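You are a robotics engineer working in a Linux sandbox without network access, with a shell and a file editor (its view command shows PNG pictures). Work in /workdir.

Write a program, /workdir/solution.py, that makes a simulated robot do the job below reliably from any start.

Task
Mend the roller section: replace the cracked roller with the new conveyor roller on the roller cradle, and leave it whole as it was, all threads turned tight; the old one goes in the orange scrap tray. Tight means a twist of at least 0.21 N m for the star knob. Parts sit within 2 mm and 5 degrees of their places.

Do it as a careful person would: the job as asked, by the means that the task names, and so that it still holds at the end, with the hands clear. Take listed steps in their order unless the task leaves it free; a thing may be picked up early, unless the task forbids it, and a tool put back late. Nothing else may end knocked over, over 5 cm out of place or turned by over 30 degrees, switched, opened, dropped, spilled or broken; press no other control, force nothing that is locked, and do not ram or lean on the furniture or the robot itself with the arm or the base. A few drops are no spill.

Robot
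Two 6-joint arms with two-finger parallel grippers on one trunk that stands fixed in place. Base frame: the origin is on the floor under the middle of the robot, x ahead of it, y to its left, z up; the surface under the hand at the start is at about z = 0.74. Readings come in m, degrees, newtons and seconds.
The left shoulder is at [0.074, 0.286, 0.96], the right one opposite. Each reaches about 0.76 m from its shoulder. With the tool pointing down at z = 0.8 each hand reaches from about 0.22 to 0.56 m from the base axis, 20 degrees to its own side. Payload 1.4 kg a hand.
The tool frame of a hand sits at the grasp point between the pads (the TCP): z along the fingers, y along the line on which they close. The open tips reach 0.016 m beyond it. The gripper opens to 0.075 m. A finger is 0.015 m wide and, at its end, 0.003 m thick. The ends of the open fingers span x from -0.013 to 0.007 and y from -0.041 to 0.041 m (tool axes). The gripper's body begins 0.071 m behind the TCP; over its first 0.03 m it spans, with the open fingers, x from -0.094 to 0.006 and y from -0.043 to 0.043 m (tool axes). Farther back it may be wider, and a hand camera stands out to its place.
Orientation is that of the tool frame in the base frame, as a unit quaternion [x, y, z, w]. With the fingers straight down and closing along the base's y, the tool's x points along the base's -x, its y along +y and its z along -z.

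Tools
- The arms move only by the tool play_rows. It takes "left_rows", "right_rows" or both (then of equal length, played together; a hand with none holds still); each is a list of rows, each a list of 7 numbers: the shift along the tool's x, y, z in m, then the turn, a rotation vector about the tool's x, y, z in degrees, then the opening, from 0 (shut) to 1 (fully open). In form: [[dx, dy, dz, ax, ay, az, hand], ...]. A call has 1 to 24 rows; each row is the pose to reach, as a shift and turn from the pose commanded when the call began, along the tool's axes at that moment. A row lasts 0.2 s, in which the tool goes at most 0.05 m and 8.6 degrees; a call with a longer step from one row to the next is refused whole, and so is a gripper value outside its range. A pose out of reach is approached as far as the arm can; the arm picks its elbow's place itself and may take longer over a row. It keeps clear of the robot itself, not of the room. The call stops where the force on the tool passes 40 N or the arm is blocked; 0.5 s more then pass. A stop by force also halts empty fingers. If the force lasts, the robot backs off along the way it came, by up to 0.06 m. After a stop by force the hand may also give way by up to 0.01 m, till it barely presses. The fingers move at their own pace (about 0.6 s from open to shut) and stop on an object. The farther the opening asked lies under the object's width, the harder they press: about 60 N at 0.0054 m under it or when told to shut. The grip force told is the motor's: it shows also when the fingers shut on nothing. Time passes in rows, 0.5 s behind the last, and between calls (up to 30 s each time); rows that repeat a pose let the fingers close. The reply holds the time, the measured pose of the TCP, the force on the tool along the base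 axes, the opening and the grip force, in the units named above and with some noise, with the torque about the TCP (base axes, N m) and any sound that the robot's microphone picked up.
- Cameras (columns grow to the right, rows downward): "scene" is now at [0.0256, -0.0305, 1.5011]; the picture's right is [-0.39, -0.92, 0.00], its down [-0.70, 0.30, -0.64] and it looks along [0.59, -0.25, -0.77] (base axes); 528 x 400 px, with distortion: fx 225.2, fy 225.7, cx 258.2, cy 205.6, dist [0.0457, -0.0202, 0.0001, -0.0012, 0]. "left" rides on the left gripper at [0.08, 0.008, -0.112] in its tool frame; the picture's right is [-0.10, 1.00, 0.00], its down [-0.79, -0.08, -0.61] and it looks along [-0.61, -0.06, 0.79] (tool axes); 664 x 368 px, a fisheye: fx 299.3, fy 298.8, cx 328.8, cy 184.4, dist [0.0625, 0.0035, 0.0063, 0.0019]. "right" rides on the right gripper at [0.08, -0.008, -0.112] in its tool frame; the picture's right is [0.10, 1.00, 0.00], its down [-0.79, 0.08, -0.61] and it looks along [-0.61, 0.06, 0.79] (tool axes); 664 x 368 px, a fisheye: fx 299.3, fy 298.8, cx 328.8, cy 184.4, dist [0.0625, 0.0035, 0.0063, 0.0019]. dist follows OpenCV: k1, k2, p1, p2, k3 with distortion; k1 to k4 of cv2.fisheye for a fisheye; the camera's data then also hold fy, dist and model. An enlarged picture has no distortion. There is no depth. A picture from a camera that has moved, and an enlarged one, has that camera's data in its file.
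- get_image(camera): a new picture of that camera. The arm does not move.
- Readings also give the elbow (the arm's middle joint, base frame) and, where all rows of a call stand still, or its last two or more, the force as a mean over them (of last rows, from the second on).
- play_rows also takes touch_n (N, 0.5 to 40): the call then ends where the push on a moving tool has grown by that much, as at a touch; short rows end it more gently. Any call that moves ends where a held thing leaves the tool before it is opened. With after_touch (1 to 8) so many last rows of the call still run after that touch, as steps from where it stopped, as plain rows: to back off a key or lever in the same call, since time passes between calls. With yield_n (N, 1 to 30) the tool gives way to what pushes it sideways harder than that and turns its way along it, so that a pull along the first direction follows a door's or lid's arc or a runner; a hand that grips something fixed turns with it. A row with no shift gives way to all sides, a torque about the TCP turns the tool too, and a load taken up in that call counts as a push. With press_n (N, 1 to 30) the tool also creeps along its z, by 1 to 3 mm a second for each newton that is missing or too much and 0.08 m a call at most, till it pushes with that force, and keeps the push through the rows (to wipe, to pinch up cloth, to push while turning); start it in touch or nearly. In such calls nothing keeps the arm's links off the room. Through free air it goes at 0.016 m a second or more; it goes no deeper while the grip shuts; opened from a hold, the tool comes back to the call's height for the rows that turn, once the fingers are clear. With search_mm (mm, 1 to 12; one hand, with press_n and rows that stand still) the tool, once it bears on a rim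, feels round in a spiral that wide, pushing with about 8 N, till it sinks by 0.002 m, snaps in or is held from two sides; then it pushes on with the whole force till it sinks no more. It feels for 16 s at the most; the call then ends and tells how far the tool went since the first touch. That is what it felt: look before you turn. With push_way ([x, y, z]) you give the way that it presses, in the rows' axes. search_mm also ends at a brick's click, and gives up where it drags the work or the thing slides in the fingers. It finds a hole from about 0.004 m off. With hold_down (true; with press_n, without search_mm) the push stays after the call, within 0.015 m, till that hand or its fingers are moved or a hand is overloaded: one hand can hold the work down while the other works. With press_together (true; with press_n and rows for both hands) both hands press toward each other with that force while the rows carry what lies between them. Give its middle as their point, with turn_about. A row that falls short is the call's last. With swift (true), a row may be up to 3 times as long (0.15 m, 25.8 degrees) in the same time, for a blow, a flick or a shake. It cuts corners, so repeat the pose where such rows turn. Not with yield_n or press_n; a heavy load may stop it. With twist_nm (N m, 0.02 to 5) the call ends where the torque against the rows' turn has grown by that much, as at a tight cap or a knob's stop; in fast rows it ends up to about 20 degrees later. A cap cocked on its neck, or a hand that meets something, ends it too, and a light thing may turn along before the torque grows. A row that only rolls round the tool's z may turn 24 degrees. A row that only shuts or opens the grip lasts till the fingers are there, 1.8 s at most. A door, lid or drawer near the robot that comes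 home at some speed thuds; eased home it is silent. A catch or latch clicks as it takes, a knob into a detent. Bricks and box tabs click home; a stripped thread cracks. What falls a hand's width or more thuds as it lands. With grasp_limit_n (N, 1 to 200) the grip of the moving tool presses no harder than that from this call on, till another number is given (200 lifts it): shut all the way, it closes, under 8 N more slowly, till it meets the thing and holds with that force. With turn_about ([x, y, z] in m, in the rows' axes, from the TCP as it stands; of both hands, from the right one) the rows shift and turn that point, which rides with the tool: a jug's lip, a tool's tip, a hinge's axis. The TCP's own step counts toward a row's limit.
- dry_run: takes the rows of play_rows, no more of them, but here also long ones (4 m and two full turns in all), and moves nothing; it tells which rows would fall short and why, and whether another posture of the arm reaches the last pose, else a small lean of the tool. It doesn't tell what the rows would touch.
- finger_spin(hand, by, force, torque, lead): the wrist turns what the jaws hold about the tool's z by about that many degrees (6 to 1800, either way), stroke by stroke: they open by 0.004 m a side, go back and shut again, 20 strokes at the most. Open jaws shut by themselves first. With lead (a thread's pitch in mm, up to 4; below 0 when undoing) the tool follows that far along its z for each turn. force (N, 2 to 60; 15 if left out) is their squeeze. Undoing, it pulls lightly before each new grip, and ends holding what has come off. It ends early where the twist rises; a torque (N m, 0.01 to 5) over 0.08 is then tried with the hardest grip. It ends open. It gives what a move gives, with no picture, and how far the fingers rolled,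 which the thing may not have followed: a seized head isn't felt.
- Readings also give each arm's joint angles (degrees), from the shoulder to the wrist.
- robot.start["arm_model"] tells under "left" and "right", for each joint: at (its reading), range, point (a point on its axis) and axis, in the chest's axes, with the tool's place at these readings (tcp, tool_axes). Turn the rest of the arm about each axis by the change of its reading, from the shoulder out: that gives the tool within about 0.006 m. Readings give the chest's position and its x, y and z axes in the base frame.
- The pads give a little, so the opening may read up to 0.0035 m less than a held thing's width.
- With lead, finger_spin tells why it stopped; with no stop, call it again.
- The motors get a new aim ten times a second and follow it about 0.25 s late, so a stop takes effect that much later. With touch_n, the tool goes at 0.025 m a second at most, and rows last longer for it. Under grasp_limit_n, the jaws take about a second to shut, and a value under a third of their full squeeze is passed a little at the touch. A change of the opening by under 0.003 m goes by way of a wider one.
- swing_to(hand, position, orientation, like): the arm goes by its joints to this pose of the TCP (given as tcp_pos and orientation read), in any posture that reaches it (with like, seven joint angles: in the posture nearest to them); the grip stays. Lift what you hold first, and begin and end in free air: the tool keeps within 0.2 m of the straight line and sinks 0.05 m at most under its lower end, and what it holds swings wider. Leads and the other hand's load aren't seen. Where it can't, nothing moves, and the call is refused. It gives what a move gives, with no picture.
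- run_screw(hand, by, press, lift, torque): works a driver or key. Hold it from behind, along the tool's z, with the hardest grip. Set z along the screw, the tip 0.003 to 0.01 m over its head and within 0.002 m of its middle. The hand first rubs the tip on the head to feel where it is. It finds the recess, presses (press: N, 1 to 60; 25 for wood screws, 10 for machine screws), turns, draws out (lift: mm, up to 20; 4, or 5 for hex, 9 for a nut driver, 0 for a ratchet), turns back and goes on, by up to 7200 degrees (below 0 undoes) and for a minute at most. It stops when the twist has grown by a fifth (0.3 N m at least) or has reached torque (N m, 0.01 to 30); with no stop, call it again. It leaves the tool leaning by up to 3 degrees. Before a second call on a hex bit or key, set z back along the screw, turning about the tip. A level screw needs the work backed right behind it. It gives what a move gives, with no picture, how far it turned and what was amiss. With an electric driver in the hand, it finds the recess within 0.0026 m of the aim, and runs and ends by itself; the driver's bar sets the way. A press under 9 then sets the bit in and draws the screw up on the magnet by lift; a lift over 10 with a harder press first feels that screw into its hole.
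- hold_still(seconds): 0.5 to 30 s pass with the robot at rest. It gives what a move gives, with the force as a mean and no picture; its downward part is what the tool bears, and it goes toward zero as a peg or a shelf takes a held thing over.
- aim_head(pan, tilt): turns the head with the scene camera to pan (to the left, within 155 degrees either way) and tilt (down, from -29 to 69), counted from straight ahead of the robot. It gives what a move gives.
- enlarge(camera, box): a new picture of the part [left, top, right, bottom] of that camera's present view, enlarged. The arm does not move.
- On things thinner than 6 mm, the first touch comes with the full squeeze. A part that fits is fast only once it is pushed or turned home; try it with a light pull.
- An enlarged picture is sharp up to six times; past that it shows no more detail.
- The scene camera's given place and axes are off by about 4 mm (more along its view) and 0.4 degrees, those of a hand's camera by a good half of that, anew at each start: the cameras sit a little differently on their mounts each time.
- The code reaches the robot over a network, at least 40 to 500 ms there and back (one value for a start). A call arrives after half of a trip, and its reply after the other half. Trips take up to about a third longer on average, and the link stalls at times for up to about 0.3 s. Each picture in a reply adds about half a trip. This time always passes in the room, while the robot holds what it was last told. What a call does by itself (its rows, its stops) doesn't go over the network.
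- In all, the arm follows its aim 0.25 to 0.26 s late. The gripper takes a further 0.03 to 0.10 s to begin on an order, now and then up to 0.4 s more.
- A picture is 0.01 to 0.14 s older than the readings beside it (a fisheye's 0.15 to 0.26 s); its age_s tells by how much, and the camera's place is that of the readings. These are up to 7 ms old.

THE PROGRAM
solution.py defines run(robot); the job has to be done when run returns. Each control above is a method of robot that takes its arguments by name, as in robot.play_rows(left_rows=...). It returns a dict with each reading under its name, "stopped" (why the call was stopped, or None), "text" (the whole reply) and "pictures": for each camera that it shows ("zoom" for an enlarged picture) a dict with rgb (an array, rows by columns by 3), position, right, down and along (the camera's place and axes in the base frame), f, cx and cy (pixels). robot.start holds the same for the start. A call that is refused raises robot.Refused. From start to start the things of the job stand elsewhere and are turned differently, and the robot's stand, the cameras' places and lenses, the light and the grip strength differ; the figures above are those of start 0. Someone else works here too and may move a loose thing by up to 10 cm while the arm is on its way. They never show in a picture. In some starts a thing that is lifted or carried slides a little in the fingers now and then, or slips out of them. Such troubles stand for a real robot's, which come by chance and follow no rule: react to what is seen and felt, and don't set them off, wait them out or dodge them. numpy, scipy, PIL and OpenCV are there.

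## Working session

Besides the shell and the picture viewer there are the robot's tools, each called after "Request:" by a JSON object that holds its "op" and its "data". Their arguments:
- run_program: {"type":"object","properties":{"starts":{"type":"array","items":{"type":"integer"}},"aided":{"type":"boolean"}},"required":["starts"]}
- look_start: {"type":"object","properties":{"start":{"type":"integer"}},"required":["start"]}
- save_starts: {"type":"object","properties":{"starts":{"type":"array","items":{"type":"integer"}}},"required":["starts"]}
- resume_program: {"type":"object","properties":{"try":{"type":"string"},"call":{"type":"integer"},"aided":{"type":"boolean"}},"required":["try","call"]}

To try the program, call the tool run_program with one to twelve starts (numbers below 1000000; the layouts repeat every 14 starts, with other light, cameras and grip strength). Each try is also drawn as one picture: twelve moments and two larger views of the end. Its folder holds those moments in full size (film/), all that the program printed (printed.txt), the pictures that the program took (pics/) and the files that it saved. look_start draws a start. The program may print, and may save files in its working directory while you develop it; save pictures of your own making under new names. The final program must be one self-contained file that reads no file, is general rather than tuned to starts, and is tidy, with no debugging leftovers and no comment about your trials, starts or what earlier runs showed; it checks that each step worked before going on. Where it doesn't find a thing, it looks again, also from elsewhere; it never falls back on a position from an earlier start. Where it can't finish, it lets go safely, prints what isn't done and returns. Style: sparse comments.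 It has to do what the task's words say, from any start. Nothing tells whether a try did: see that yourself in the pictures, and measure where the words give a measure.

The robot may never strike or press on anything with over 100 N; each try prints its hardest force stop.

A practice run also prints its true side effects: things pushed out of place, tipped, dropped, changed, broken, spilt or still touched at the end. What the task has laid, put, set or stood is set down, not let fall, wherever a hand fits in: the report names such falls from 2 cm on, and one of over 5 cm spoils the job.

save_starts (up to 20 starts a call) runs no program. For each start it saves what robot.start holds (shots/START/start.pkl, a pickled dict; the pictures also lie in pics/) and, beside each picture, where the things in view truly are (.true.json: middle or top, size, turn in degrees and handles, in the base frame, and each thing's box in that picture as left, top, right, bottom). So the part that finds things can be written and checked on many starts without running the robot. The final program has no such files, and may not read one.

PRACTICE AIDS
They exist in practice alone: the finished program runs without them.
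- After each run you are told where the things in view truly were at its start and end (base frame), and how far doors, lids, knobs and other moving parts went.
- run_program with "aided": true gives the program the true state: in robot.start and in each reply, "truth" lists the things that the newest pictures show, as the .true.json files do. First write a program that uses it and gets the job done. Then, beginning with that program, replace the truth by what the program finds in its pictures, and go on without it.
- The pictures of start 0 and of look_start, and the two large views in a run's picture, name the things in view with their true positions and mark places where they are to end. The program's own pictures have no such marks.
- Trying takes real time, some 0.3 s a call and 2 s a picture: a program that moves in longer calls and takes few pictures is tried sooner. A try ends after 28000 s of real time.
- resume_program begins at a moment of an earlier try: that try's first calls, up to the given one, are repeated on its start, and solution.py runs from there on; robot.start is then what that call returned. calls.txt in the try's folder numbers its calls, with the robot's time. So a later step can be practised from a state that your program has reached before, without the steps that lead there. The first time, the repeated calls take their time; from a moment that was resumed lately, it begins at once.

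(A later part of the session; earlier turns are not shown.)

View /workdir/pics/a.png

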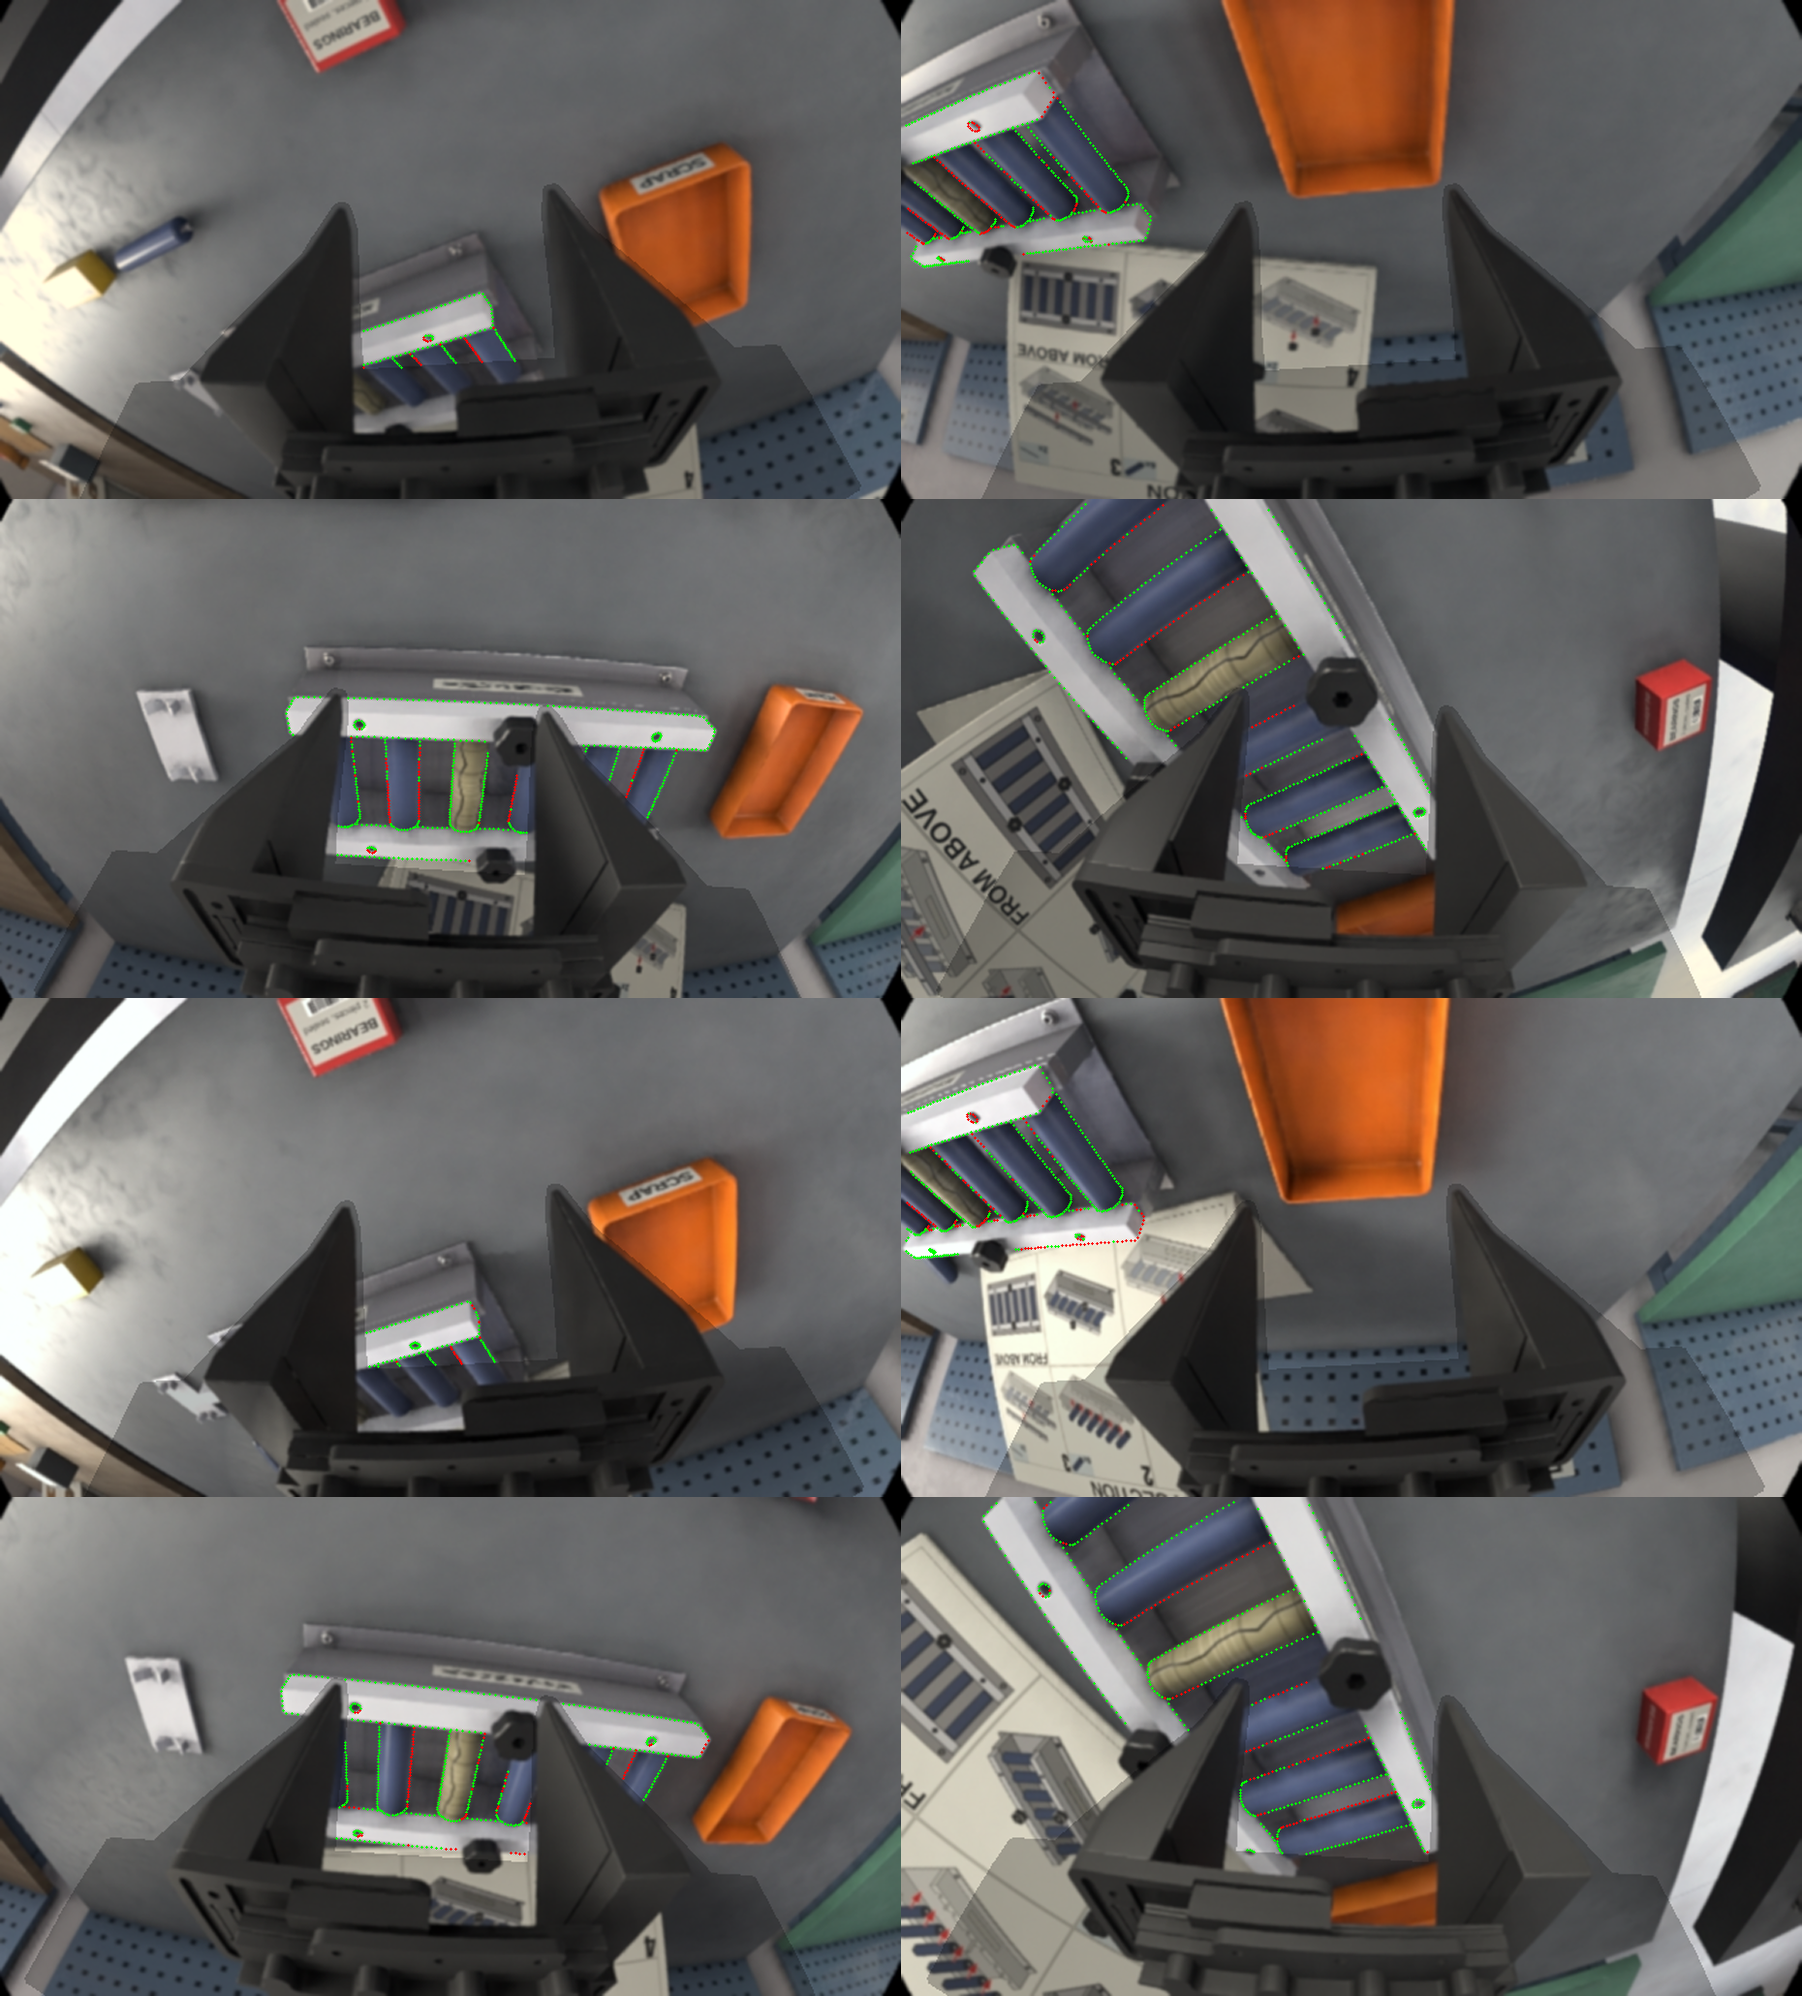

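```bash
cd /workdir && ls && ls src runs && cat src/a_geom.py src/b_vision.py src/c_parts.py
```

```text
K.npy
fits.pkl
kin.py
last.sh
mont.py
pics
res1.pkl
runs
shots
solution.py
src
start0
t1.py
t2.py
t3.py
t4.py
t5.py
t6.py
t7.py
t8.py
t9.py
tools.py
truth.py
v0.py
vis.py
runs:
002_start1
003_start1
005_start1
006_start1
007_start1
008_start1
009_start1
010_start1
011_start1
012_start1
013_start0
013_start10
013_start12
013_start13
013_start2
013_start3
013_start4
013_start5
013_start6
013_start7
013_start8
013_start9

src:
a_geom.py
arm0.py
b_vision.py
c_parts.py
dev.py
x0.py
x1.py
x2.py
x3.py
x4.py
"""Replace the cracked roller of the roller section.

The near star knob and guide rail come off, the cracked roller is tilted out from under
the far rail, the new one goes in the same way, and rail and knob go back on.

All places are given in the section's frame: origin in the middle, level with the top of
its walls, x across and away from the robot, y along it. The arms' readings are corrected
by matching edge models of the parts to the hand cameras' pictures.
"""
import cv2
import numpy as np
from scipy.spatial.transform import Rotation

inv, norm = np.linalg.inv, np.linalg.norm
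X, Y, Z = np.eye(3)
DEG = np.pi / 180

BENCH_HEIGHT = 0.74
TABLE = -0.05
RAIL_X = 0.06
RAIL_HALF = np.array([0.15, 0.009, 0.01])
PIN_Y = 0.1016
SLOTS = (np.arange(6) - 2.5) * 0.0508
AXLE_Z = -0.0055
ROLLER_R = 0.0125
KNOB_Z = 0.03


class Trouble(Exception):
    """A step did not work."""


# Geometry

def rot(v):
    return Rotation.from_rotvec(v).as_matrix()


def rotvec(R):
    return Rotation.from_matrix(R).as_rotvec()


def frame(p=(0, 0, 0), R=np.eye(3)):
    T = np.eye(4)
    T[:3, :3], T[:3, 3] = R, p
    return T


def turn(axis, degrees):
    return frame(R=rot(axis * degrees * DEG))


def lying(x, y, z, yaw):
    return frame((x, y, z)) @ turn(Z, yaw)


def heading(T):
    return np.arctan2(T[1, 0], T[0, 0]) / DEG


def apply(T, points):
    return np.asarray(points) @ T[:3, :3].T + T[:3, 3]


def unit(v):
    return v / (norm(v, axis=-1, keepdims=True) + 1e-15)


def diff(A, B):
    return np.r_[A[:3, 3] - B[:3, 3], rotvec(A[:3, :3] @ B[:3, :3].T)]


def nudge(T, d):
    return frame(T[:3, 3] + d[:3], rot(d[3:]) @ T[:3, :3])


def corners(middle, half, n=2):
    grid = np.stack(np.meshgrid(*[np.linspace(-1, 1, n)] * 3), -1).reshape(-1, 3)
    return np.asarray(middle) + grid * half


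def down(yaw=0, tilt=0, roll=0):
    """Fingers down; tilt leans them along the heading, roll about it."""
    return turn(Z, yaw) @ turn(X, roll) @ turn(Y, 180 - tilt)


# Pictures

class View:
    def __init__(self, picture):
        self.focal = np.array([picture["f"], picture.get("fy", picture["f"])])
        self.centre = np.array([picture["cx"], picture["cy"]])
        self.lens, self.dist = picture.get("model"), picture.get("dist")
        axes = np.array([picture["right"], picture["down"], picture["along"]]).T
        self.given = self.pose = frame(picture["position"], rot(rotvec(axes)))
        image = cv2.GaussianBlur(picture["rgb"].astype(np.float32), (0, 0), 0.7)
        logs = np.log(image[::4, ::4].reshape(-1, 3) + 4)
        self.image = image / np.exp(np.median(logs - logs.mean(1, keepdims=True), 0))
        self.mask = np.ones(image.shape[:2], np.uint8)

    def pixels(self, points):
        """Picture places of points in the camera's frame."""
        k = self.dist
        if self.lens == "fisheye":
            r = norm(points[..., :2], axis=-1) + 1e-12
            a = np.arctan2(r, points[..., 2])
            u = points[..., :2] * (a * np.polyval([*k[3::-1], 1], a * a) / r)[..., None]
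        else:
            u = points[..., :2] / np.maximum(points[..., 2:], 1e-3)
            if self.lens:
                x, y = u[..., 0], u[..., 1]
                r2 = np.minimum(x * x + y * y, 3)
                g = np.polyval([k[4], k[1], k[0], 1], r2)
                u = np.stack([x * g + 2 * k[2] * x * y + k[3] * (r2 + 2 * x * x),
                              y * g + 2 * k[3] * x * y + k[2] * (r2 + 2 * y * y)], -1)
        return np.clip(u * self.focal + self.centre, -5000, 5000)

    def project(self, points):
        return self.pixels(apply(inv(self.pose), points))

    def sample(self, u):
        u = u.astype(np.float32)
        return cv2.remap(self.image, u[..., 0], u[..., 1], cv2.INTER_LINEAR,
                         borderMode=cv2.BORDER_REPLICATE)

    def sees(self, u):
        ok = ((u > 3) & (u < np.array(self.mask.shape[::-1]) - 4)).all(-1)
        i = np.rint(u[ok]).astype(int)
        ok[ok] = self.mask[i[:, 1], i[:, 0]] > 0
        return ok

    def hide(self, points, margin=3):
        hull = cv2.convexHull(np.rint(self.project(points)).astype(np.int32))
        cv2.fillConvexPoly(self.mask, hull, 0)
        cv2.polylines(self.mask, [hull], True, 0, 2 * margin)

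    def without(self, *solids):
        other = object.__new__(View)
        other.__dict__ = dict(self.__dict__, mask=self.mask.copy())
        for points in solids:
            other.hide(points)
        return other


# Edge models: rows of point, direction, outward side, and the colour that falls off outward

BRIGHT = np.ones(3) / 3
DARK = -BRIGHT
BLUE = np.array([-1.3, -0.5, 1.6])
TAN = np.array([1.0, 0.6, -1.5])


def edges(points, along, outward, colour):
    return np.hstack([np.broadcast_to(a, points.shape) for a in (points, along, outward, colour)])


def line(a, b, outward, colour, gap=0.004):
    a, b = np.asarray(a, float), np.asarray(b, float)
    n = int(np.ceil(norm(b - a) / gap))
    return edges(a + np.outer((np.arange(n) + 0.5) / n, b - a), unit(b - a), outward, colour)


def circle(n):
    a = np.arange(n) * 2 * np.pi / n
    return np.c_[np.cos(a), np.sin(a), 0 * a]


def hole(middle, radius):
    ring = circle(12)
    return edges(middle + radius * ring, np.cross(Z, ring), ring, DARK)


def outline(points, eye, colour, gap=0.004):
    """The silhouette of a convex solid."""
    middle = points.mean(0)
    rays = unit(points - eye)
    ahead = unit(rays.mean(0))
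    side = unit(np.cross(ahead, np.eye(3)[abs(ahead).argmin()]))
    flat = rays @ np.c_[side, np.cross(ahead, side)] / np.maximum(rays @ ahead, 0.02)[:, None]
    a = points[cv2.convexHull(1e3 * flat.astype(np.float32), returnPoints=False)[:, 0]]
    span = np.roll(a, -1, 0) - a
    outward = unit(np.cross(span, a - eye))
    outward *= np.sign(((a - middle) * outward).sum(1))[:, None]
    counts = np.ceil(norm(span, axis=1) / gap).astype(int)
    i = np.repeat(np.arange(len(a)), counts)
    part = np.concatenate([(np.arange(n) + 0.5) / n for n in counts])
    return edges(a[i] + span[i] * part[:, None], unit(span[i]), outward[i], colour)


def unhidden(model, eye, boxes):
    points = model[:, :3]
    ray = np.where(abs(eye - points) < 1e-9, 1e-9, eye - points)
    seen = np.ones(len(points), bool)
    for middle, half in boxes:
        t = [(np.add(middle, s * np.asarray(half)) - points) / ray for s in (-1, 1)]
        enter, leave = np.minimum(*t).max(1), np.maximum(*t).min(1)
        seen &= (leave < np.maximum(enter, 0)) | (enter > 1)
    return model[seen]


def visible(view, M, model):
    """Points, picture places, picture normals and colours of a model at M in the camera."""
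    rows = model(inv(M)[:3, 3])
    points = apply(M, rows[:, :3])
    u = view.pixels(points)
    along, outward = (view.pixels(points + 1e-4 * rows[:, i:i + 3] @ M[:3, :3].T) - u for i in (3, 6))
    normals = unit(along)[:, ::-1] * [-1, 1]
    normals *= np.where((normals * outward).sum(1) < 0, -1, 1)[:, None]
    ok = view.sees(u) & (points[:, 2] > 0.02)
    return points[ok], u[ok], normals[ok], rows[ok, 9:]


def nearest_edges(view, u, normals, colours, reach):
    t = np.arange(-reach - 1.5, reach + 1.6, 0.5)
    across = u[:, None] + normals[:, None] * t[:, None]
    along = (normals[:, ::-1] * [-1, 1])[:, None]
    profile = sum(view.sample(across + k * along) for k in (-1, 0, 1)) / 3
    level = (profile * colours[:, None]).sum(-1) / (profile.mean((1, 2)) + 25)[:, None]
    fall = level[:, :-2] - level[:, 2:]
    mid, t = fall[:, 1:-1], t[2:-2]
    merit = np.minimum(mid, 0.15) * np.exp(-0.5 * (t / reach) ** 2) + 1e-3 * mid
    merit *= (mid >= fall[:, :-2]) & (mid > fall[:, 2:])
    best = merit.argmax(1)
    a, b, c = (fall[np.arange(len(u)), best + k] for k in range(3))
    weight = np.clip((b - 0.015) / 0.05, 0, 1) * (merit.max(1) > 0)
    return (t[best] + 0.25 * (a - c) / np.minimum(a - 2 * b + c, -1e-6)) * (weight > 0), weight


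class Match:
    """Fits models, which share the pose M in the camera, to their views.

    spread is the prior covariance of a shift and turn along the model's own axes.
    """

    def __init__(self, pairs, M, spread, reach=8):
        prior, x = inv(spread), np.zeros(6)
        self.M, self.share, self.count = M, 0.0, 0
        for reach in np.geomspace(reach, 1.5, 7):
            found = [self.measure(view, model, reach) for view, model in pairs]
            J, gap, weight = (np.concatenate(a) for a in zip(*found))
            if len(gap) < 8:
                return
            step = np.zeros(6)
            for i in range(6):
                scale = max(0.5, 0.6 * reach * 0.7 ** i)
                w = weight / (1 + ((gap - J @ step) / scale) ** 2) ** 2
                self.cov = inv(J.T @ (J * w[:, None]) + prior)
                step = self.cov @ (J.T @ (w * gap) - prior @ x)
            x = x + step
            self.M = M @ nudge(np.eye(4), x)
        good = (abs(gap - J @ step) < 0.8) & (weight > 0.3)
        self.share, self.count, self.change = good.mean(), good.sum(), x

    def measure(self, view, model, reach):
        points, u, normals, colours = visible(view, self.M, model)
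        if not len(u):
            return np.zeros((0, 6)), np.zeros(0), np.zeros(0)
        shift = np.stack([((view.pixels(points + 1e-5 * axis) - u) * normals).sum(1) / 1e-5
                          for axis in self.M[:3, :3].T], 1)
        J = np.c_[shift, np.cross(apply(inv(self.M), points), shift)]
        return J, *nearest_edges(view, u, normals, colours, reach)


def spread(shift_mm, turn_deg):
    return np.diag(np.r_[np.ones(3) * shift_mm / 1000, np.ones(3) * turn_deg * DEG] ** 2)


def best_shift(view, poses, model, span, step=3):
    """The pose, of those given, and the shift in the picture that suit the model best."""
    smooth = cv2.GaussianBlur(view.image, (0, 0), 0.7 * step)
    smooth = np.log(smooth + 25)
    slopes = [cv2.Sobel(smooth, -1, *d) / 8 for d in ((1, 0), (0, 1))]
    steps = np.arange(-(span // step), span // step + 1) * step
    shifts = np.stack(np.meshgrid(steps, steps), -1).reshape(-1, 2)
    best = (-np.inf, poses[0], np.zeros(2))
    for M in poses:
        _, u, normals, colours = visible(view, M, model)
        if len(u) < 8:
            continue
        keep = slice(None, None, 1 + len(u) // 400)
        at = np.rint(u[keep, None] + shifts).astype(int).clip(0, np.array(view.mask.shape[::-1]) - 1)
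        at = at[..., 1], at[..., 0]
        rise = sum((slope[at] * colours[keep, None]).sum(-1) * normals[keep, None, i]
                   for i, slope in enumerate(slopes))
        score = (np.tanh(-12 * step * rise) * view.mask[at]).mean(0)
        if score.max() > best[0]:
            best = (score.max(), M, shifts[score.argmax()])
    return best[1], best[2] / view.focal


class Plan:
    """A view redrawn from above for things at height z."""

    def __init__(self, view, z, low, high, cell):
        self.low, self.cell, self.z = np.array(low), cell, z
        x, y = np.meshgrid(np.arange(low[0], high[0], cell), np.arange(low[1], high[1], cell))
        self.points = np.stack([x, y, np.full_like(x, z)], -1)
        u = view.project(self.points)
        self.seen = view.sees(u)
        logs = np.log(view.sample(u) + 4)
        self.logs = logs - (np.median(logs[self.seen], 0) if self.seen.any() else 0)
        self.light = self.logs.mean(-1)
        self.blue = self.logs[..., 2] - self.logs[..., 0]

    def mean(self, values, kernel):
        seen = self.seen.astype(np.float32)
        total, part = (cv2.filter2D(a, -1, kernel / kernel.sum(), borderType=cv2.BORDER_CONSTANT)
                       for a in (values.astype(np.float32) * seen, seen))
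        return total / np.maximum(part, 0.05), part

    def axes(self, radius, yaw):
        n = int(radius / self.cell) + 1
        x, y = np.meshgrid(*[np.arange(-n, n + 1) * self.cell] * 2)
        c, s = np.cos(yaw * DEG), np.sin(yaw * DEG)
        return abs(c * x + s * y), abs(c * y - s * x)

    def bar(self, values, half, yaw, rim=0.012):
        """How much a rectangle of that half size stands out from its surroundings."""
        a, b = self.axes(norm(half) + 2 * rim, yaw)
        inside, part = self.mean(values, 1.0 * ((a < half[0]) & (b < half[1])))
        outside = np.maximum(a - half[0], b - half[1])
        around = self.mean(values, 1.0 * ((outside > 0.003) & (outside < 0.003 + rim)))[0]
        return (inside - around) * np.clip(part / 0.6, 0, 1) * (0.8 + 0.2 * part)

    def peaks(self, score, yaws, count=3):
        maps = np.array([score(yaw) for yaw in yaws])
        best, found = maps.max(0), []
        for _ in range(count):
            i = np.unravel_index(best.argmax(), best.shape)
            found.append((best[i], lying(*self.points[i], yaws[maps[:, i[0], i[1]].argmax()])))
            best[norm(self.points - self.points[i], axis=-1) < 0.04] = -1
        return found


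# The parts; rollers and rails lie along their own x

ROLLER_BODY = np.vstack([circle(32)[:, [2, 0, 1]] * r + X * x * s
                         for x, r in ((0.048, ROLLER_R), (0.05, 0.0105)) for s in (-1, 1)])
FINGER = np.array([[6.6, 19.0, -40.4], [6.3, 7.43, -12.07], [6.0, 2.69, 16.13], [5.25, 0.1, 15.5],
                   [-4.97, 0.05, 15.38], [-18.0, 0.09, 1.05], [-51.1, 2.4, -35.2]]) / 1000


def roller_edges(colour):
    return lambda eye: outline(ROLLER_BODY, eye, colour, 0.003)


def rail_edges(eye):
    holes = [hole([x, 0, 0.01], 0.0034) for x in (-PIN_Y, PIN_Y)]
    return np.vstack([outline(corners(0, RAIL_HALF), eye, BRIGHT), *holes])


def knob_edges(eye):
    ring = circle(60)
    rim = ring * (0.0147 + 0.0013 * np.cos(np.arange(60) * np.pi / 5))[:, None]
    along = unit(np.roll(rim, -1, 0) - np.roll(rim, 1, 0))
    outward = np.cross(along, Z)
    facing = ((eye - rim) * outward).sum(1) > 0
    rim = rim + np.outer(np.where(facing, -0.005, 0.0095), Z)
    steady = abs((unit(eye - rim) * outward).sum(1)) > 0.08
    return edges(rim, along, outward, DARK)[steady]


def finger_edges(opening):
    rows = []
    for s in (-1, 1):
        points = FINGER * [1, s, 1] + Y * s * opening / 2
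        for a, b, outward in zip(points, points[1:], (s * Y, s * Y, X + Z, -s * Y, -s * Y, -s * Y)):
            rows.append(line(a + 0.12 * (b - a), b - 0.12 * (b - a), outward, DARK, norm(b - a) / 10))
    return lambda eye: np.vstack(rows)


def gripper_solids(opening):
    """Points of the convex pieces of the gripper: fingertips, finger roots, body."""
    def piece(levels, s):
        return np.array([[x, s * (opening / 2 + y), z]
                         for z in np.linspace(*levels, 5)
                         for x in np.linspace(0.0065, 0.9 * z - 0.0195, 5)
                         for y in (0, np.interp(z, [-0.07, -0.012, 0.016], [0.033, 0.0075, 0.003]))])
    fingers = [piece(levels, s) for levels in ((0.016, -0.012), (-0.012, -0.07)) for s in (-1, 1)]
    return fingers + [corners((-0.04, 0, -0.086), (0.054, max(0.05, opening / 2 + 0.035), 0.016), 6)]


def slot_pose(index):
    return frame((0, SLOTS[index], AXLE_Z))


def rail_seat(side):
    return lying(side * RAIL_X, 0, RAIL_HALF[2], 90)


def section_edges(rollers, near_rail):
    """rollers: the colour of each roller that is in its place, by slot."""
    sides = (-1, 1) if near_rail else (1,)
    knobs = [((s * RAIL_X, 0, 0.032), (0.017, 0.017, 0.013)) for s in (-1, 1)]
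    walls = [((s * RAIL_X, 0, -0.025), (0.009, 0.152, 0.0245)) for s in (-1, 1)]
    rails = [((s * RAIL_X, 0, 0.01), (0.009, 0.15, 0.0105)) for s in sides]
    bodies = [((0, y, AXLE_Z), (0.0505, 0.011, 0.012)) for y in SLOTS]
    if not near_rail:
        knobs[0] = ((-RAIL_X, 0, 0.016), (0.005, 0.005, 0.017))

    def placed(T, model, eye):
        rows = model(apply(inv(T), eye))
        return np.hstack([apply(T, rows[:, :3]), rows[:, 3:6] @ T[:3, :3].T,
                          rows[:, 6:9] @ T[:3, :3].T, rows[:, 9:]])

    def model(eye):
        rows = [unhidden(placed(rail_seat(s), rail_edges, eye), eye, knobs + bodies) for s in sides]
        rows += [unhidden(placed(slot_pose(i), roller_edges(colour), eye), eye,
                          knobs + walls + rails + bodies[:i] + bodies[i + 1:])
                 for i, colour in rollers.items()]
        return np.vstack(rows)
    return model
```

```bash
cd /workdir && cat src/arm0.py src/dev.py src/x4.py vis.py tools.py t9.py
```

```text
JOINTS=[0,1,3,4,5,6]
DOWN=np.diag([-1.,1,-1])
def ori(yaw,tilt=0): return rot([0,0,np.radians(yaw)])@rot([0,-np.radians(tilt),0])@DOWN
def rotvec(R): return Rot.from_matrix(R).as_rotvec()
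def diff(A,B): return np.r_[A[:3,3]-B[:3,3],rotvec(A[:3,:3]@B[:3,:3].T)]
def nudge(T,d): return frame(T[:3,3]+d[:3],rot(d[3:])@T[:3,:3])
class Chain:
    def __init__(s,start,hand):
        m=start['arm_model'][hand]; c=np.array(start['chest position'])
        s.q0=np.radians(m['at'])[JOINTS]; s.lim=np.radians(m['range'])[JOINTS]
        s.p=np.array(m['point'])[JOINTS]+c; s.a=unit(np.array(m['axis'])[JOINTS])
        s.T=frame(np.array(m['tcp'])+c,Rot.from_matrix(np.array(m['tool_axes']).T).as_matrix())
    def fk(s,q):
        R=np.eye(3); t=np.zeros(3); P=[];A=[]
        for p,a,Q in zip(s.p,s.a,rot(s.a*(q-s.q0)[:,None])):
            P.append(R@p+t);A.append(R@a); t=t+R@(p-Q@p); R=R@Q
        T=frame(t,R)@s.T; P=np.array(P);A=np.array(A)
        return T,np.vstack([np.cross(A,T[:3,3]-P).T,A.T]),P
    def ik(s,T,q):
        w=np.repeat([1,.2],3)
        for i in range(80):
            F,Jm,P=s.fk(q); e=diff(T,F)*w; Jm=Jm*w[:,None]
            if np.linalg.norm(e)<1e-5: break
            dq=np.linalg.solve(Jm.T@Jm+2e-5*np.eye(6),Jm.T@e); dq*=min(1,0.3/np.abs(dq).max())
            q=np.clip(q+dq,s.lim[:,0],s.lim[:,1])
        return q,np.linalg.norm(e)
KR=Rot.from_matrix([[.0978,-.7869,-.6093],[.9952,.0775,.0596],[.0003,-.6122,.7907]]).as_matrix()
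KN=frame([.0796,-.0078,-.112],KR)
class Hand:
    def __init__(s,robot,name,S):
        s.r=robot; s.name=name; s.chain=Chain(robot.start,name); s.S=S; s.g=1.; s.free=True
        s.take(robot.start); s.cmd=s.read.copy(); s.K=KN.copy()
        s.x=np.zeros(18); s.wander=np.radians([.15,.15,.2,.25,.25,.25])
        s.P=np.diag(np.r_[np.radians([1,2,2,3,2,3]),[.006]*3,[.003,.003,.01],s.wander]**2)
    def take(s,r):
        n=s.name; s.last=r
        s.read=frame(r[n+'_tcp_pos'],Rot.from_quat(r[n+'_orientation']).as_matrix())
        s.q=s.chain.ik(s.read,np.radians(r[n+'_joint angles'])[JOINTS])[0]
        s.force=np.array(r[n+'_ft_force']); s.opening=r[n+'_opening']
        return r
    def true_at(s,q,x):
        return inv(nudge(s.S,x[6:12]))@s.chain.fk(q+x[:6]+x[12:])[0]
    @property
    def pose(s): return s.true_at(s.q,s.x)
    def aim(s,H,chain=False):
        q,e=s.chain.ik(nudge(s.S,s.x[6:12])@H,s.seed if chain else s.q); s.seed=q
        if e>1e-3: print('unreachable',H[:3,3],e)
        return s.chain.fk(q-s.x[:6]-s.x[12:])[0]
    def rows(s,poses,grips=None,base=None):
        B=inv(s.cmd if base is None else base); out=[]
        for i,T in enumerate(poses):
            D=B@T; out.append([float(v) for v in (*D[:3,3],*np.degrees(rotvec(D[:3,:3])),s.g if grips is None else grips[i])])
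        return out
    def play(s,rows,**kw):
        q=s.q
        r=s.take(s.r.play_rows(**{s.name+'_rows':rows},**kw)); s.moved(q)
        if r['stopped'] or 'press_n' in kw or 'yield_n' in kw: s.cmd=s.read.copy()
        else: s.cmd=s.cmd@frame(rows[-1][:3],rot(np.radians(rows[-1][3:6])))
        s.g=rows[-1][6]
        if s.free: s.cmd=nudge(s.cmd,.15*diff(s.read,s.cmd))
        return r
    def moved(s,q):
        a=np.r_[np.ones(12),np.exp(-abs(s.q-q)/.1-.02)]
        s.x=s.x*a; s.P=s.P*np.outer(a,a)+np.diag((1-a*a)*np.r_[np.zeros(12),s.wander**2])
    def go(s,H,step=.04,turn=8,rel=False,hold=0,**kw):
        T=s.aim(H); base=s.read if rel else s.cmd
        d=diff(T,base); n=max(1,int(np.ceil(max(np.linalg.norm(d[:3])/step,np.degrees(np.linalg.norm(d[3:]))/turn))))
        poses=[nudge(base,d*i/n) for i in range(1,n+1)]+[T]*hold
        while poses:
            r=s.play(s.rows(poses[:24],base=base),**kw); base=poses[:24][-1]; poses=poses[24:]
            if r['stopped']: break
        s.say('go',H); return r
    def aims(s,Hs): return [s.aim(H,i>0) for i,H in enumerate(Hs)]
    def say(s,what,H=None):
        P=s.pose; r=s.last; n=s.name
        e=diff(P,H)*np.repeat([1000,57.3],3) if H is not None else ''
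        print('[%d] %.1f'%(s.r.n,r['t']),what,n[0],'at',(P[:3,3]*1000).round(1),'err',np.round(e,1) if H is not None else '','F',r[n+'_ft_force'],'M',r[n+'_moment'],'open',s.opening,r[n+'_grip_force'],r['stopped'] or '')
    def grip(s,width,n=3,**kw):
        r=s.play([[0,0,0,0,0,0,float(np.clip(width/.075,0,1))]]*n,**kw); s.say('grip'); return r
    def view(s,box=None):
        r=s.r.enlarge(camera=s.name,box=box) if box else s.r.get_image(camera=s.name)
        v=View(next(iter(r['pictures'].values()))).prepare()
        s.read=v.T@inv(KN); s.q=s.chain.ik(s.read,s.q)[0]
        return v
    def locate(s,model,span=12):
        v=s.view(); o=s.opening/.075*73
        cv2.fillPoly(v.mask,[np.array([[337-o,135],[215-o,265],[190,368],[490,368],[440+o,270],[333+o,146],[323+o,272],[337-o,272]]).astype(int)],0)
        M=inv(s.pose@s.K)
        M=coarse(v,M,model,span=span)
        piv=inv(s.K)[:3,3]
        M,st=track(v,M,model,pivot=piv)
        H=inv(M)@inv(s.K); Rc=inv(M)[:3,:3]; B=np.kron(np.eye(2),Rc)
        C=B@st['cov']@B.T*.5+np.diag(np.repeat([.0001,.001],3)**2)
        P0=s.pose; e=diff(H,P0)
        Hm=np.array([diff(s.true_at(s.q,s.x+1e-5*d),P0)/1e-5 for d in np.eye(18)]).T
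        G=s.P@Hm.T@inv(Hm@s.P@Hm.T+C); s.x=s.x+G@e; s.P=s.P-G@Hm@s.P
        print('  locate good %.2f'%st['good'],'innov',(e*np.repeat([1000,57.3],3)).round(1),'pose',(s.pose[:3,3]*1000).round(1))
        return v
    def servo(s,H,model,tol=.0006,n=4):
        for i in range(n):
            s.locate(model); e=diff(s.pose,H)
            if np.linalg.norm(e[:3])<tol and np.linalg.norm(e[3:])<.007: break
            s.go(H,rel=True,hold=2)
def section(near=True,cracked=True):
    def model(eye):
        out=[]; xs=(-.06,.06) if near else (.06,)
        rails=[(np.array([x,0,.01]),np.array([.009,.15,.01])) for x in xs]
        knobs=[(np.array([x,0,.032]),np.array([.016,.016,.011])) for x in xs]
        for c,h in rails:
            e=box_outline(c,h,eye,BRIGHT); out.append(e[~hidden(e[:,:3],eye,knobs)&((e[:,2]>.001)|(abs(e[:,0])>.06))])
            for y in(-.1016,.1016): out.append(ring(c+[0,y,.01],Z,.0034,DARK))
        for i in range(6):
            y=(i-2.5)*.0508
            if i==2 and not cracked: continue
            e=tube_outline([-.046,y,-.0055],[.046,y,-.0055],.0125,eye,TAN if i==2 else BLUE); out.append(e[~hidden(e[:,:3],eye,rails+knobs)])
        return np.vstack(out)
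    return model
np.set_printoptions(precision=4,suppress=True,linewidth=200)
def keep(name,*o):
    rs=[a.r for a in o]
    for a in o: a.r=None
    _pickle.dump([a.__dict__|{'chain':a.chain.__dict__} for a in o],open(name+'.pkl','wb'))
    for a,r in zip(o,rs): a.r=r
    print('KEEP',name,rs[0].n)
def restore(path,robot):
    out=[]
    for d in _pickle.load(open(path,'rb')):
        h=Hand.__new__(Hand); h.__dict__=d; c=Chain.__new__(Chain); c.__dict__=d['chain']; h.chain=c; h.r=robot; h.take(robot.start if 'right_tcp_pos' in robot.start else robot.hold_still(seconds=.5)); h.cmd=h.read.copy(); out.append(h)
    return out
import pickle as _pickle
class Logged:
    def __init__(s, robot):
        s.r = robot; s.start = robot.start; s.Refused = robot.Refused; s.n = 0
        s.f = open('log.pkl', 'wb'); _pickle.dump(('start', {}, dict(robot.start)), s.f); s.f.flush()
    def note(s, k, v):
        _pickle.dump(('note', k, v), s.f); s.f.flush()
    def __getattr__(s, k):
        fn = getattr(s.r, k)
        def call(**kw):
            out = fn(**kw); s.n += 1
            _pickle.dump((k, kw, dict(out)), s.f); s.f.flush()
            return out
        return call
def travel(h,H,step=.045,turn=8):
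    T=h.aim(H); q0=h.chain.ik(h.cmd,h.q)[0]; q1=h.chain.ik(T,q0)[0]
    for n in range(1,200):
        P=[h.chain.fk(q0+(q1-q0)*i/n)[0] for i in range(n+1)]
        d=np.array([diff(a,b) for a,b in zip(P,P[1:])])
        if np.linalg.norm(d[:,:3],axis=1).max()<step and np.degrees(np.linalg.norm(d[:,3:],axis=1).max())<turn: break
    P=P[1:]+P[-1:]
    while P: h.play(h.rows(P[:24])); P=P[24:]
    h.say('travel',H)
def run(robot):
    robot=Logged(robot); I=np.eye(4)
    L=Hand(robot,'left',I); A=Hand(robot,'right',I)
    travel(L,frame([.12,.60,.98],ori(75))); travel(A,frame([.12,-.60,.98],ori(-75)))
    r=robot.aim_head(pan=-20,tilt=58); print(r['pictures'].keys())
    r=robot.get_image(camera='scene'); tr=r['truth']; v=View(r['pictures']['scene'])
    sec=[t['centre'] for t in tr if t['name']=='guide rail']; c=np.mean(sec,0)-[0,0,.01]; print(c)
    new=[t['centre'] for t in tr if t['name']=='conveyor roller' and t['centre'][2]<.77]; print(new)
    for p,w in((c-[.05,0,0],.23),(c-[.05,.33,0],.25)):
        u=v.project(p); k=v.f[0]*w/np.linalg.norm(p-v.T[:3,3])
        robot.enlarge(camera='scene',box=[int(a) for a in (u[0]-k,u[1]-k*.757,u[0]+k,u[1]+k*.757)])
    A.S=frame(c); L.S=frame(c)
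    for h,p,yaw in((A,[-.12,-.05,.12],0),(L,[-.19,.19,.10],-20)):
        travel(h,frame(p,ori(yaw)))
        robot.get_image(camera=h.name)
        for w in(.075,.03):
            h.grip(w,2); robot.enlarge(camera=h.name,box=[182,68,482,368])
        h.grip(.075,1)
        if h is A:
            travel(h,frame([-.06,0,.08],ori(60))); robot.get_image(camera=h.name); robot.enlarge(camera=h.name,box=[182,68,482,368])
            if new:
                p=np.array(new[0]); az=np.degrees(np.arctan2(p[1]+.286,p[0]-.074)); d=np.hypot(p[1]+.286,p[0]-.074)
                t=np.clip((d-.44)*270,0,42); R=ori(az,t)
                travel(h,frame(p-c-.12*R[:,2]+[0,0,.02],R)); robot.get_image(camera=h.name)
            travel(A,frame(np.array([.25,-.45,.98])-c,ori(-40)))
    travel(L,frame([-.03,.31,.10],ori(0,20))); robot.get_image(camera='left')
from tools import *
for f in('a_geom','b_vision','c_parts'): exec(open(f'/workdir/src/{f}.py').read())
KN=frame([.0796,-.0078,-.112],rot(rotvec(np.array([[.0978,-.7869,-.6093],[.9952,.0775,.0596],[.0003,-.6122,.7907]]))))
KL=np.diag([1.,-1,1,1])@KN@np.diag([-1.,1,1,1])
def draw(view,M,model,k=1.5,im=None):
    if im is None: im=cv2.resize((view.image*(.75+.25*view.mask[...,None])).clip(0,255).astype(np.uint8)[:,:,::-1],None,fx=k,fy=k,interpolation=cv2.INTER_CUBIC)
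    p,u,n,c=visible(view,M,model)
    if len(u):
      d,w=nearest_edges(view,u,n,c,1.5)
      for a,b,e in zip(u,d,w): cv2.circle(im,tuple(int(t) for t in np.rint((a+.5)*k-.5)),1,(0,255,0) if abs(b)<.8 and e>.3 else (0,0,255),-1)
    return im
def calib(pairs,K):
    M=inv(K); v,m=pairs[0]
    M,sh=best_shift(v,[M],m,30,2)
    M=frame([*(sh*.137),0])@M
    f=Match(pairs,M,spread(4,.15),8); return inv(f.M),f
STARTS=[0,2,3,4,5,6,7,8,9,10,12,13]
ALL={i:TAN if i==2 else BLUE for i in range(6)}
import pickle, numpy as np, cv2, glob
from mont import mont
np.set_printoptions(precision=4,suppress=True,linewidth=200)
def load(run,s=None):
    p=glob.glob(f'/workdir/runs/{run}*/log.pkl' if s is None else f'/workdir/runs/{run}_start{s}/log.pkl')[0]
    out=[]
    with open(p,'rb') as f:
        while True:
            try: out.append(pickle.load(f))
            except EOFError: break
    return out
from vis import *
import time
out=[];ims=[]
for s in STARTS:
    L=load('013',s); yc=[t['centre'][1] for t in L[0][2]['truth'] if t['name']=='guide rail'][0]; S=frame([.515,yc,.79])
    for h,K0 in(('left',KL),('right',KN)):
        vs=[];ps=[]
        for i,(k,kw,o) in enumerate(L):
            if h+'_opening' in o: w=o[h+'_opening']
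            if k=='enlarge' and kw['camera']==h: vs.append((View(o['pictures']['zoom']),finger_edges(w)))
            if k=='get_image' and kw['camera']==h: ps.append((View(o['pictures'][h]),w))
        K,f=calib(vs[:2],K0); txt='%d %s mount %s %.2f |'%(s,h,((K-K0)[:3,3]*1000).round(1),f.share)
        for j,(v,w) in enumerate(ps[:2]):
            H=inv(S)@v.given@inv(K0); v.pose=H@K
            for p in gripper_solids(w): v.hide(apply(H,p))
            m=section_edges(ALL,True); t=time.time()
            M,sh=best_shift(v,[turn(Z,a)@inv(v.pose) for a in(-6,-3,0,3,6)],m,48)
            M=frame(R=rot([-sh[1],sh[0],0]))@M
            f=Match([(v,m)],M,spread(15,4),10)
            e=diff(inv(f.M)@inv(K),H); txt+=' %.2f %d %s %s'%(f.share,f.count,(e[:3]*1000).round(0),(e[3:]/DEG).round(1))
            out.append((s,h,v,f.M,True,ALL))
            if s in(0,7): ims.append(draw(v,f.M,m,1.4))
        print(txt,'%.2fs'%(time.time()-t))
pickle.dump(out,open('fits.pkl','wb'))
mont(ims,2,'pics/a.png')
```

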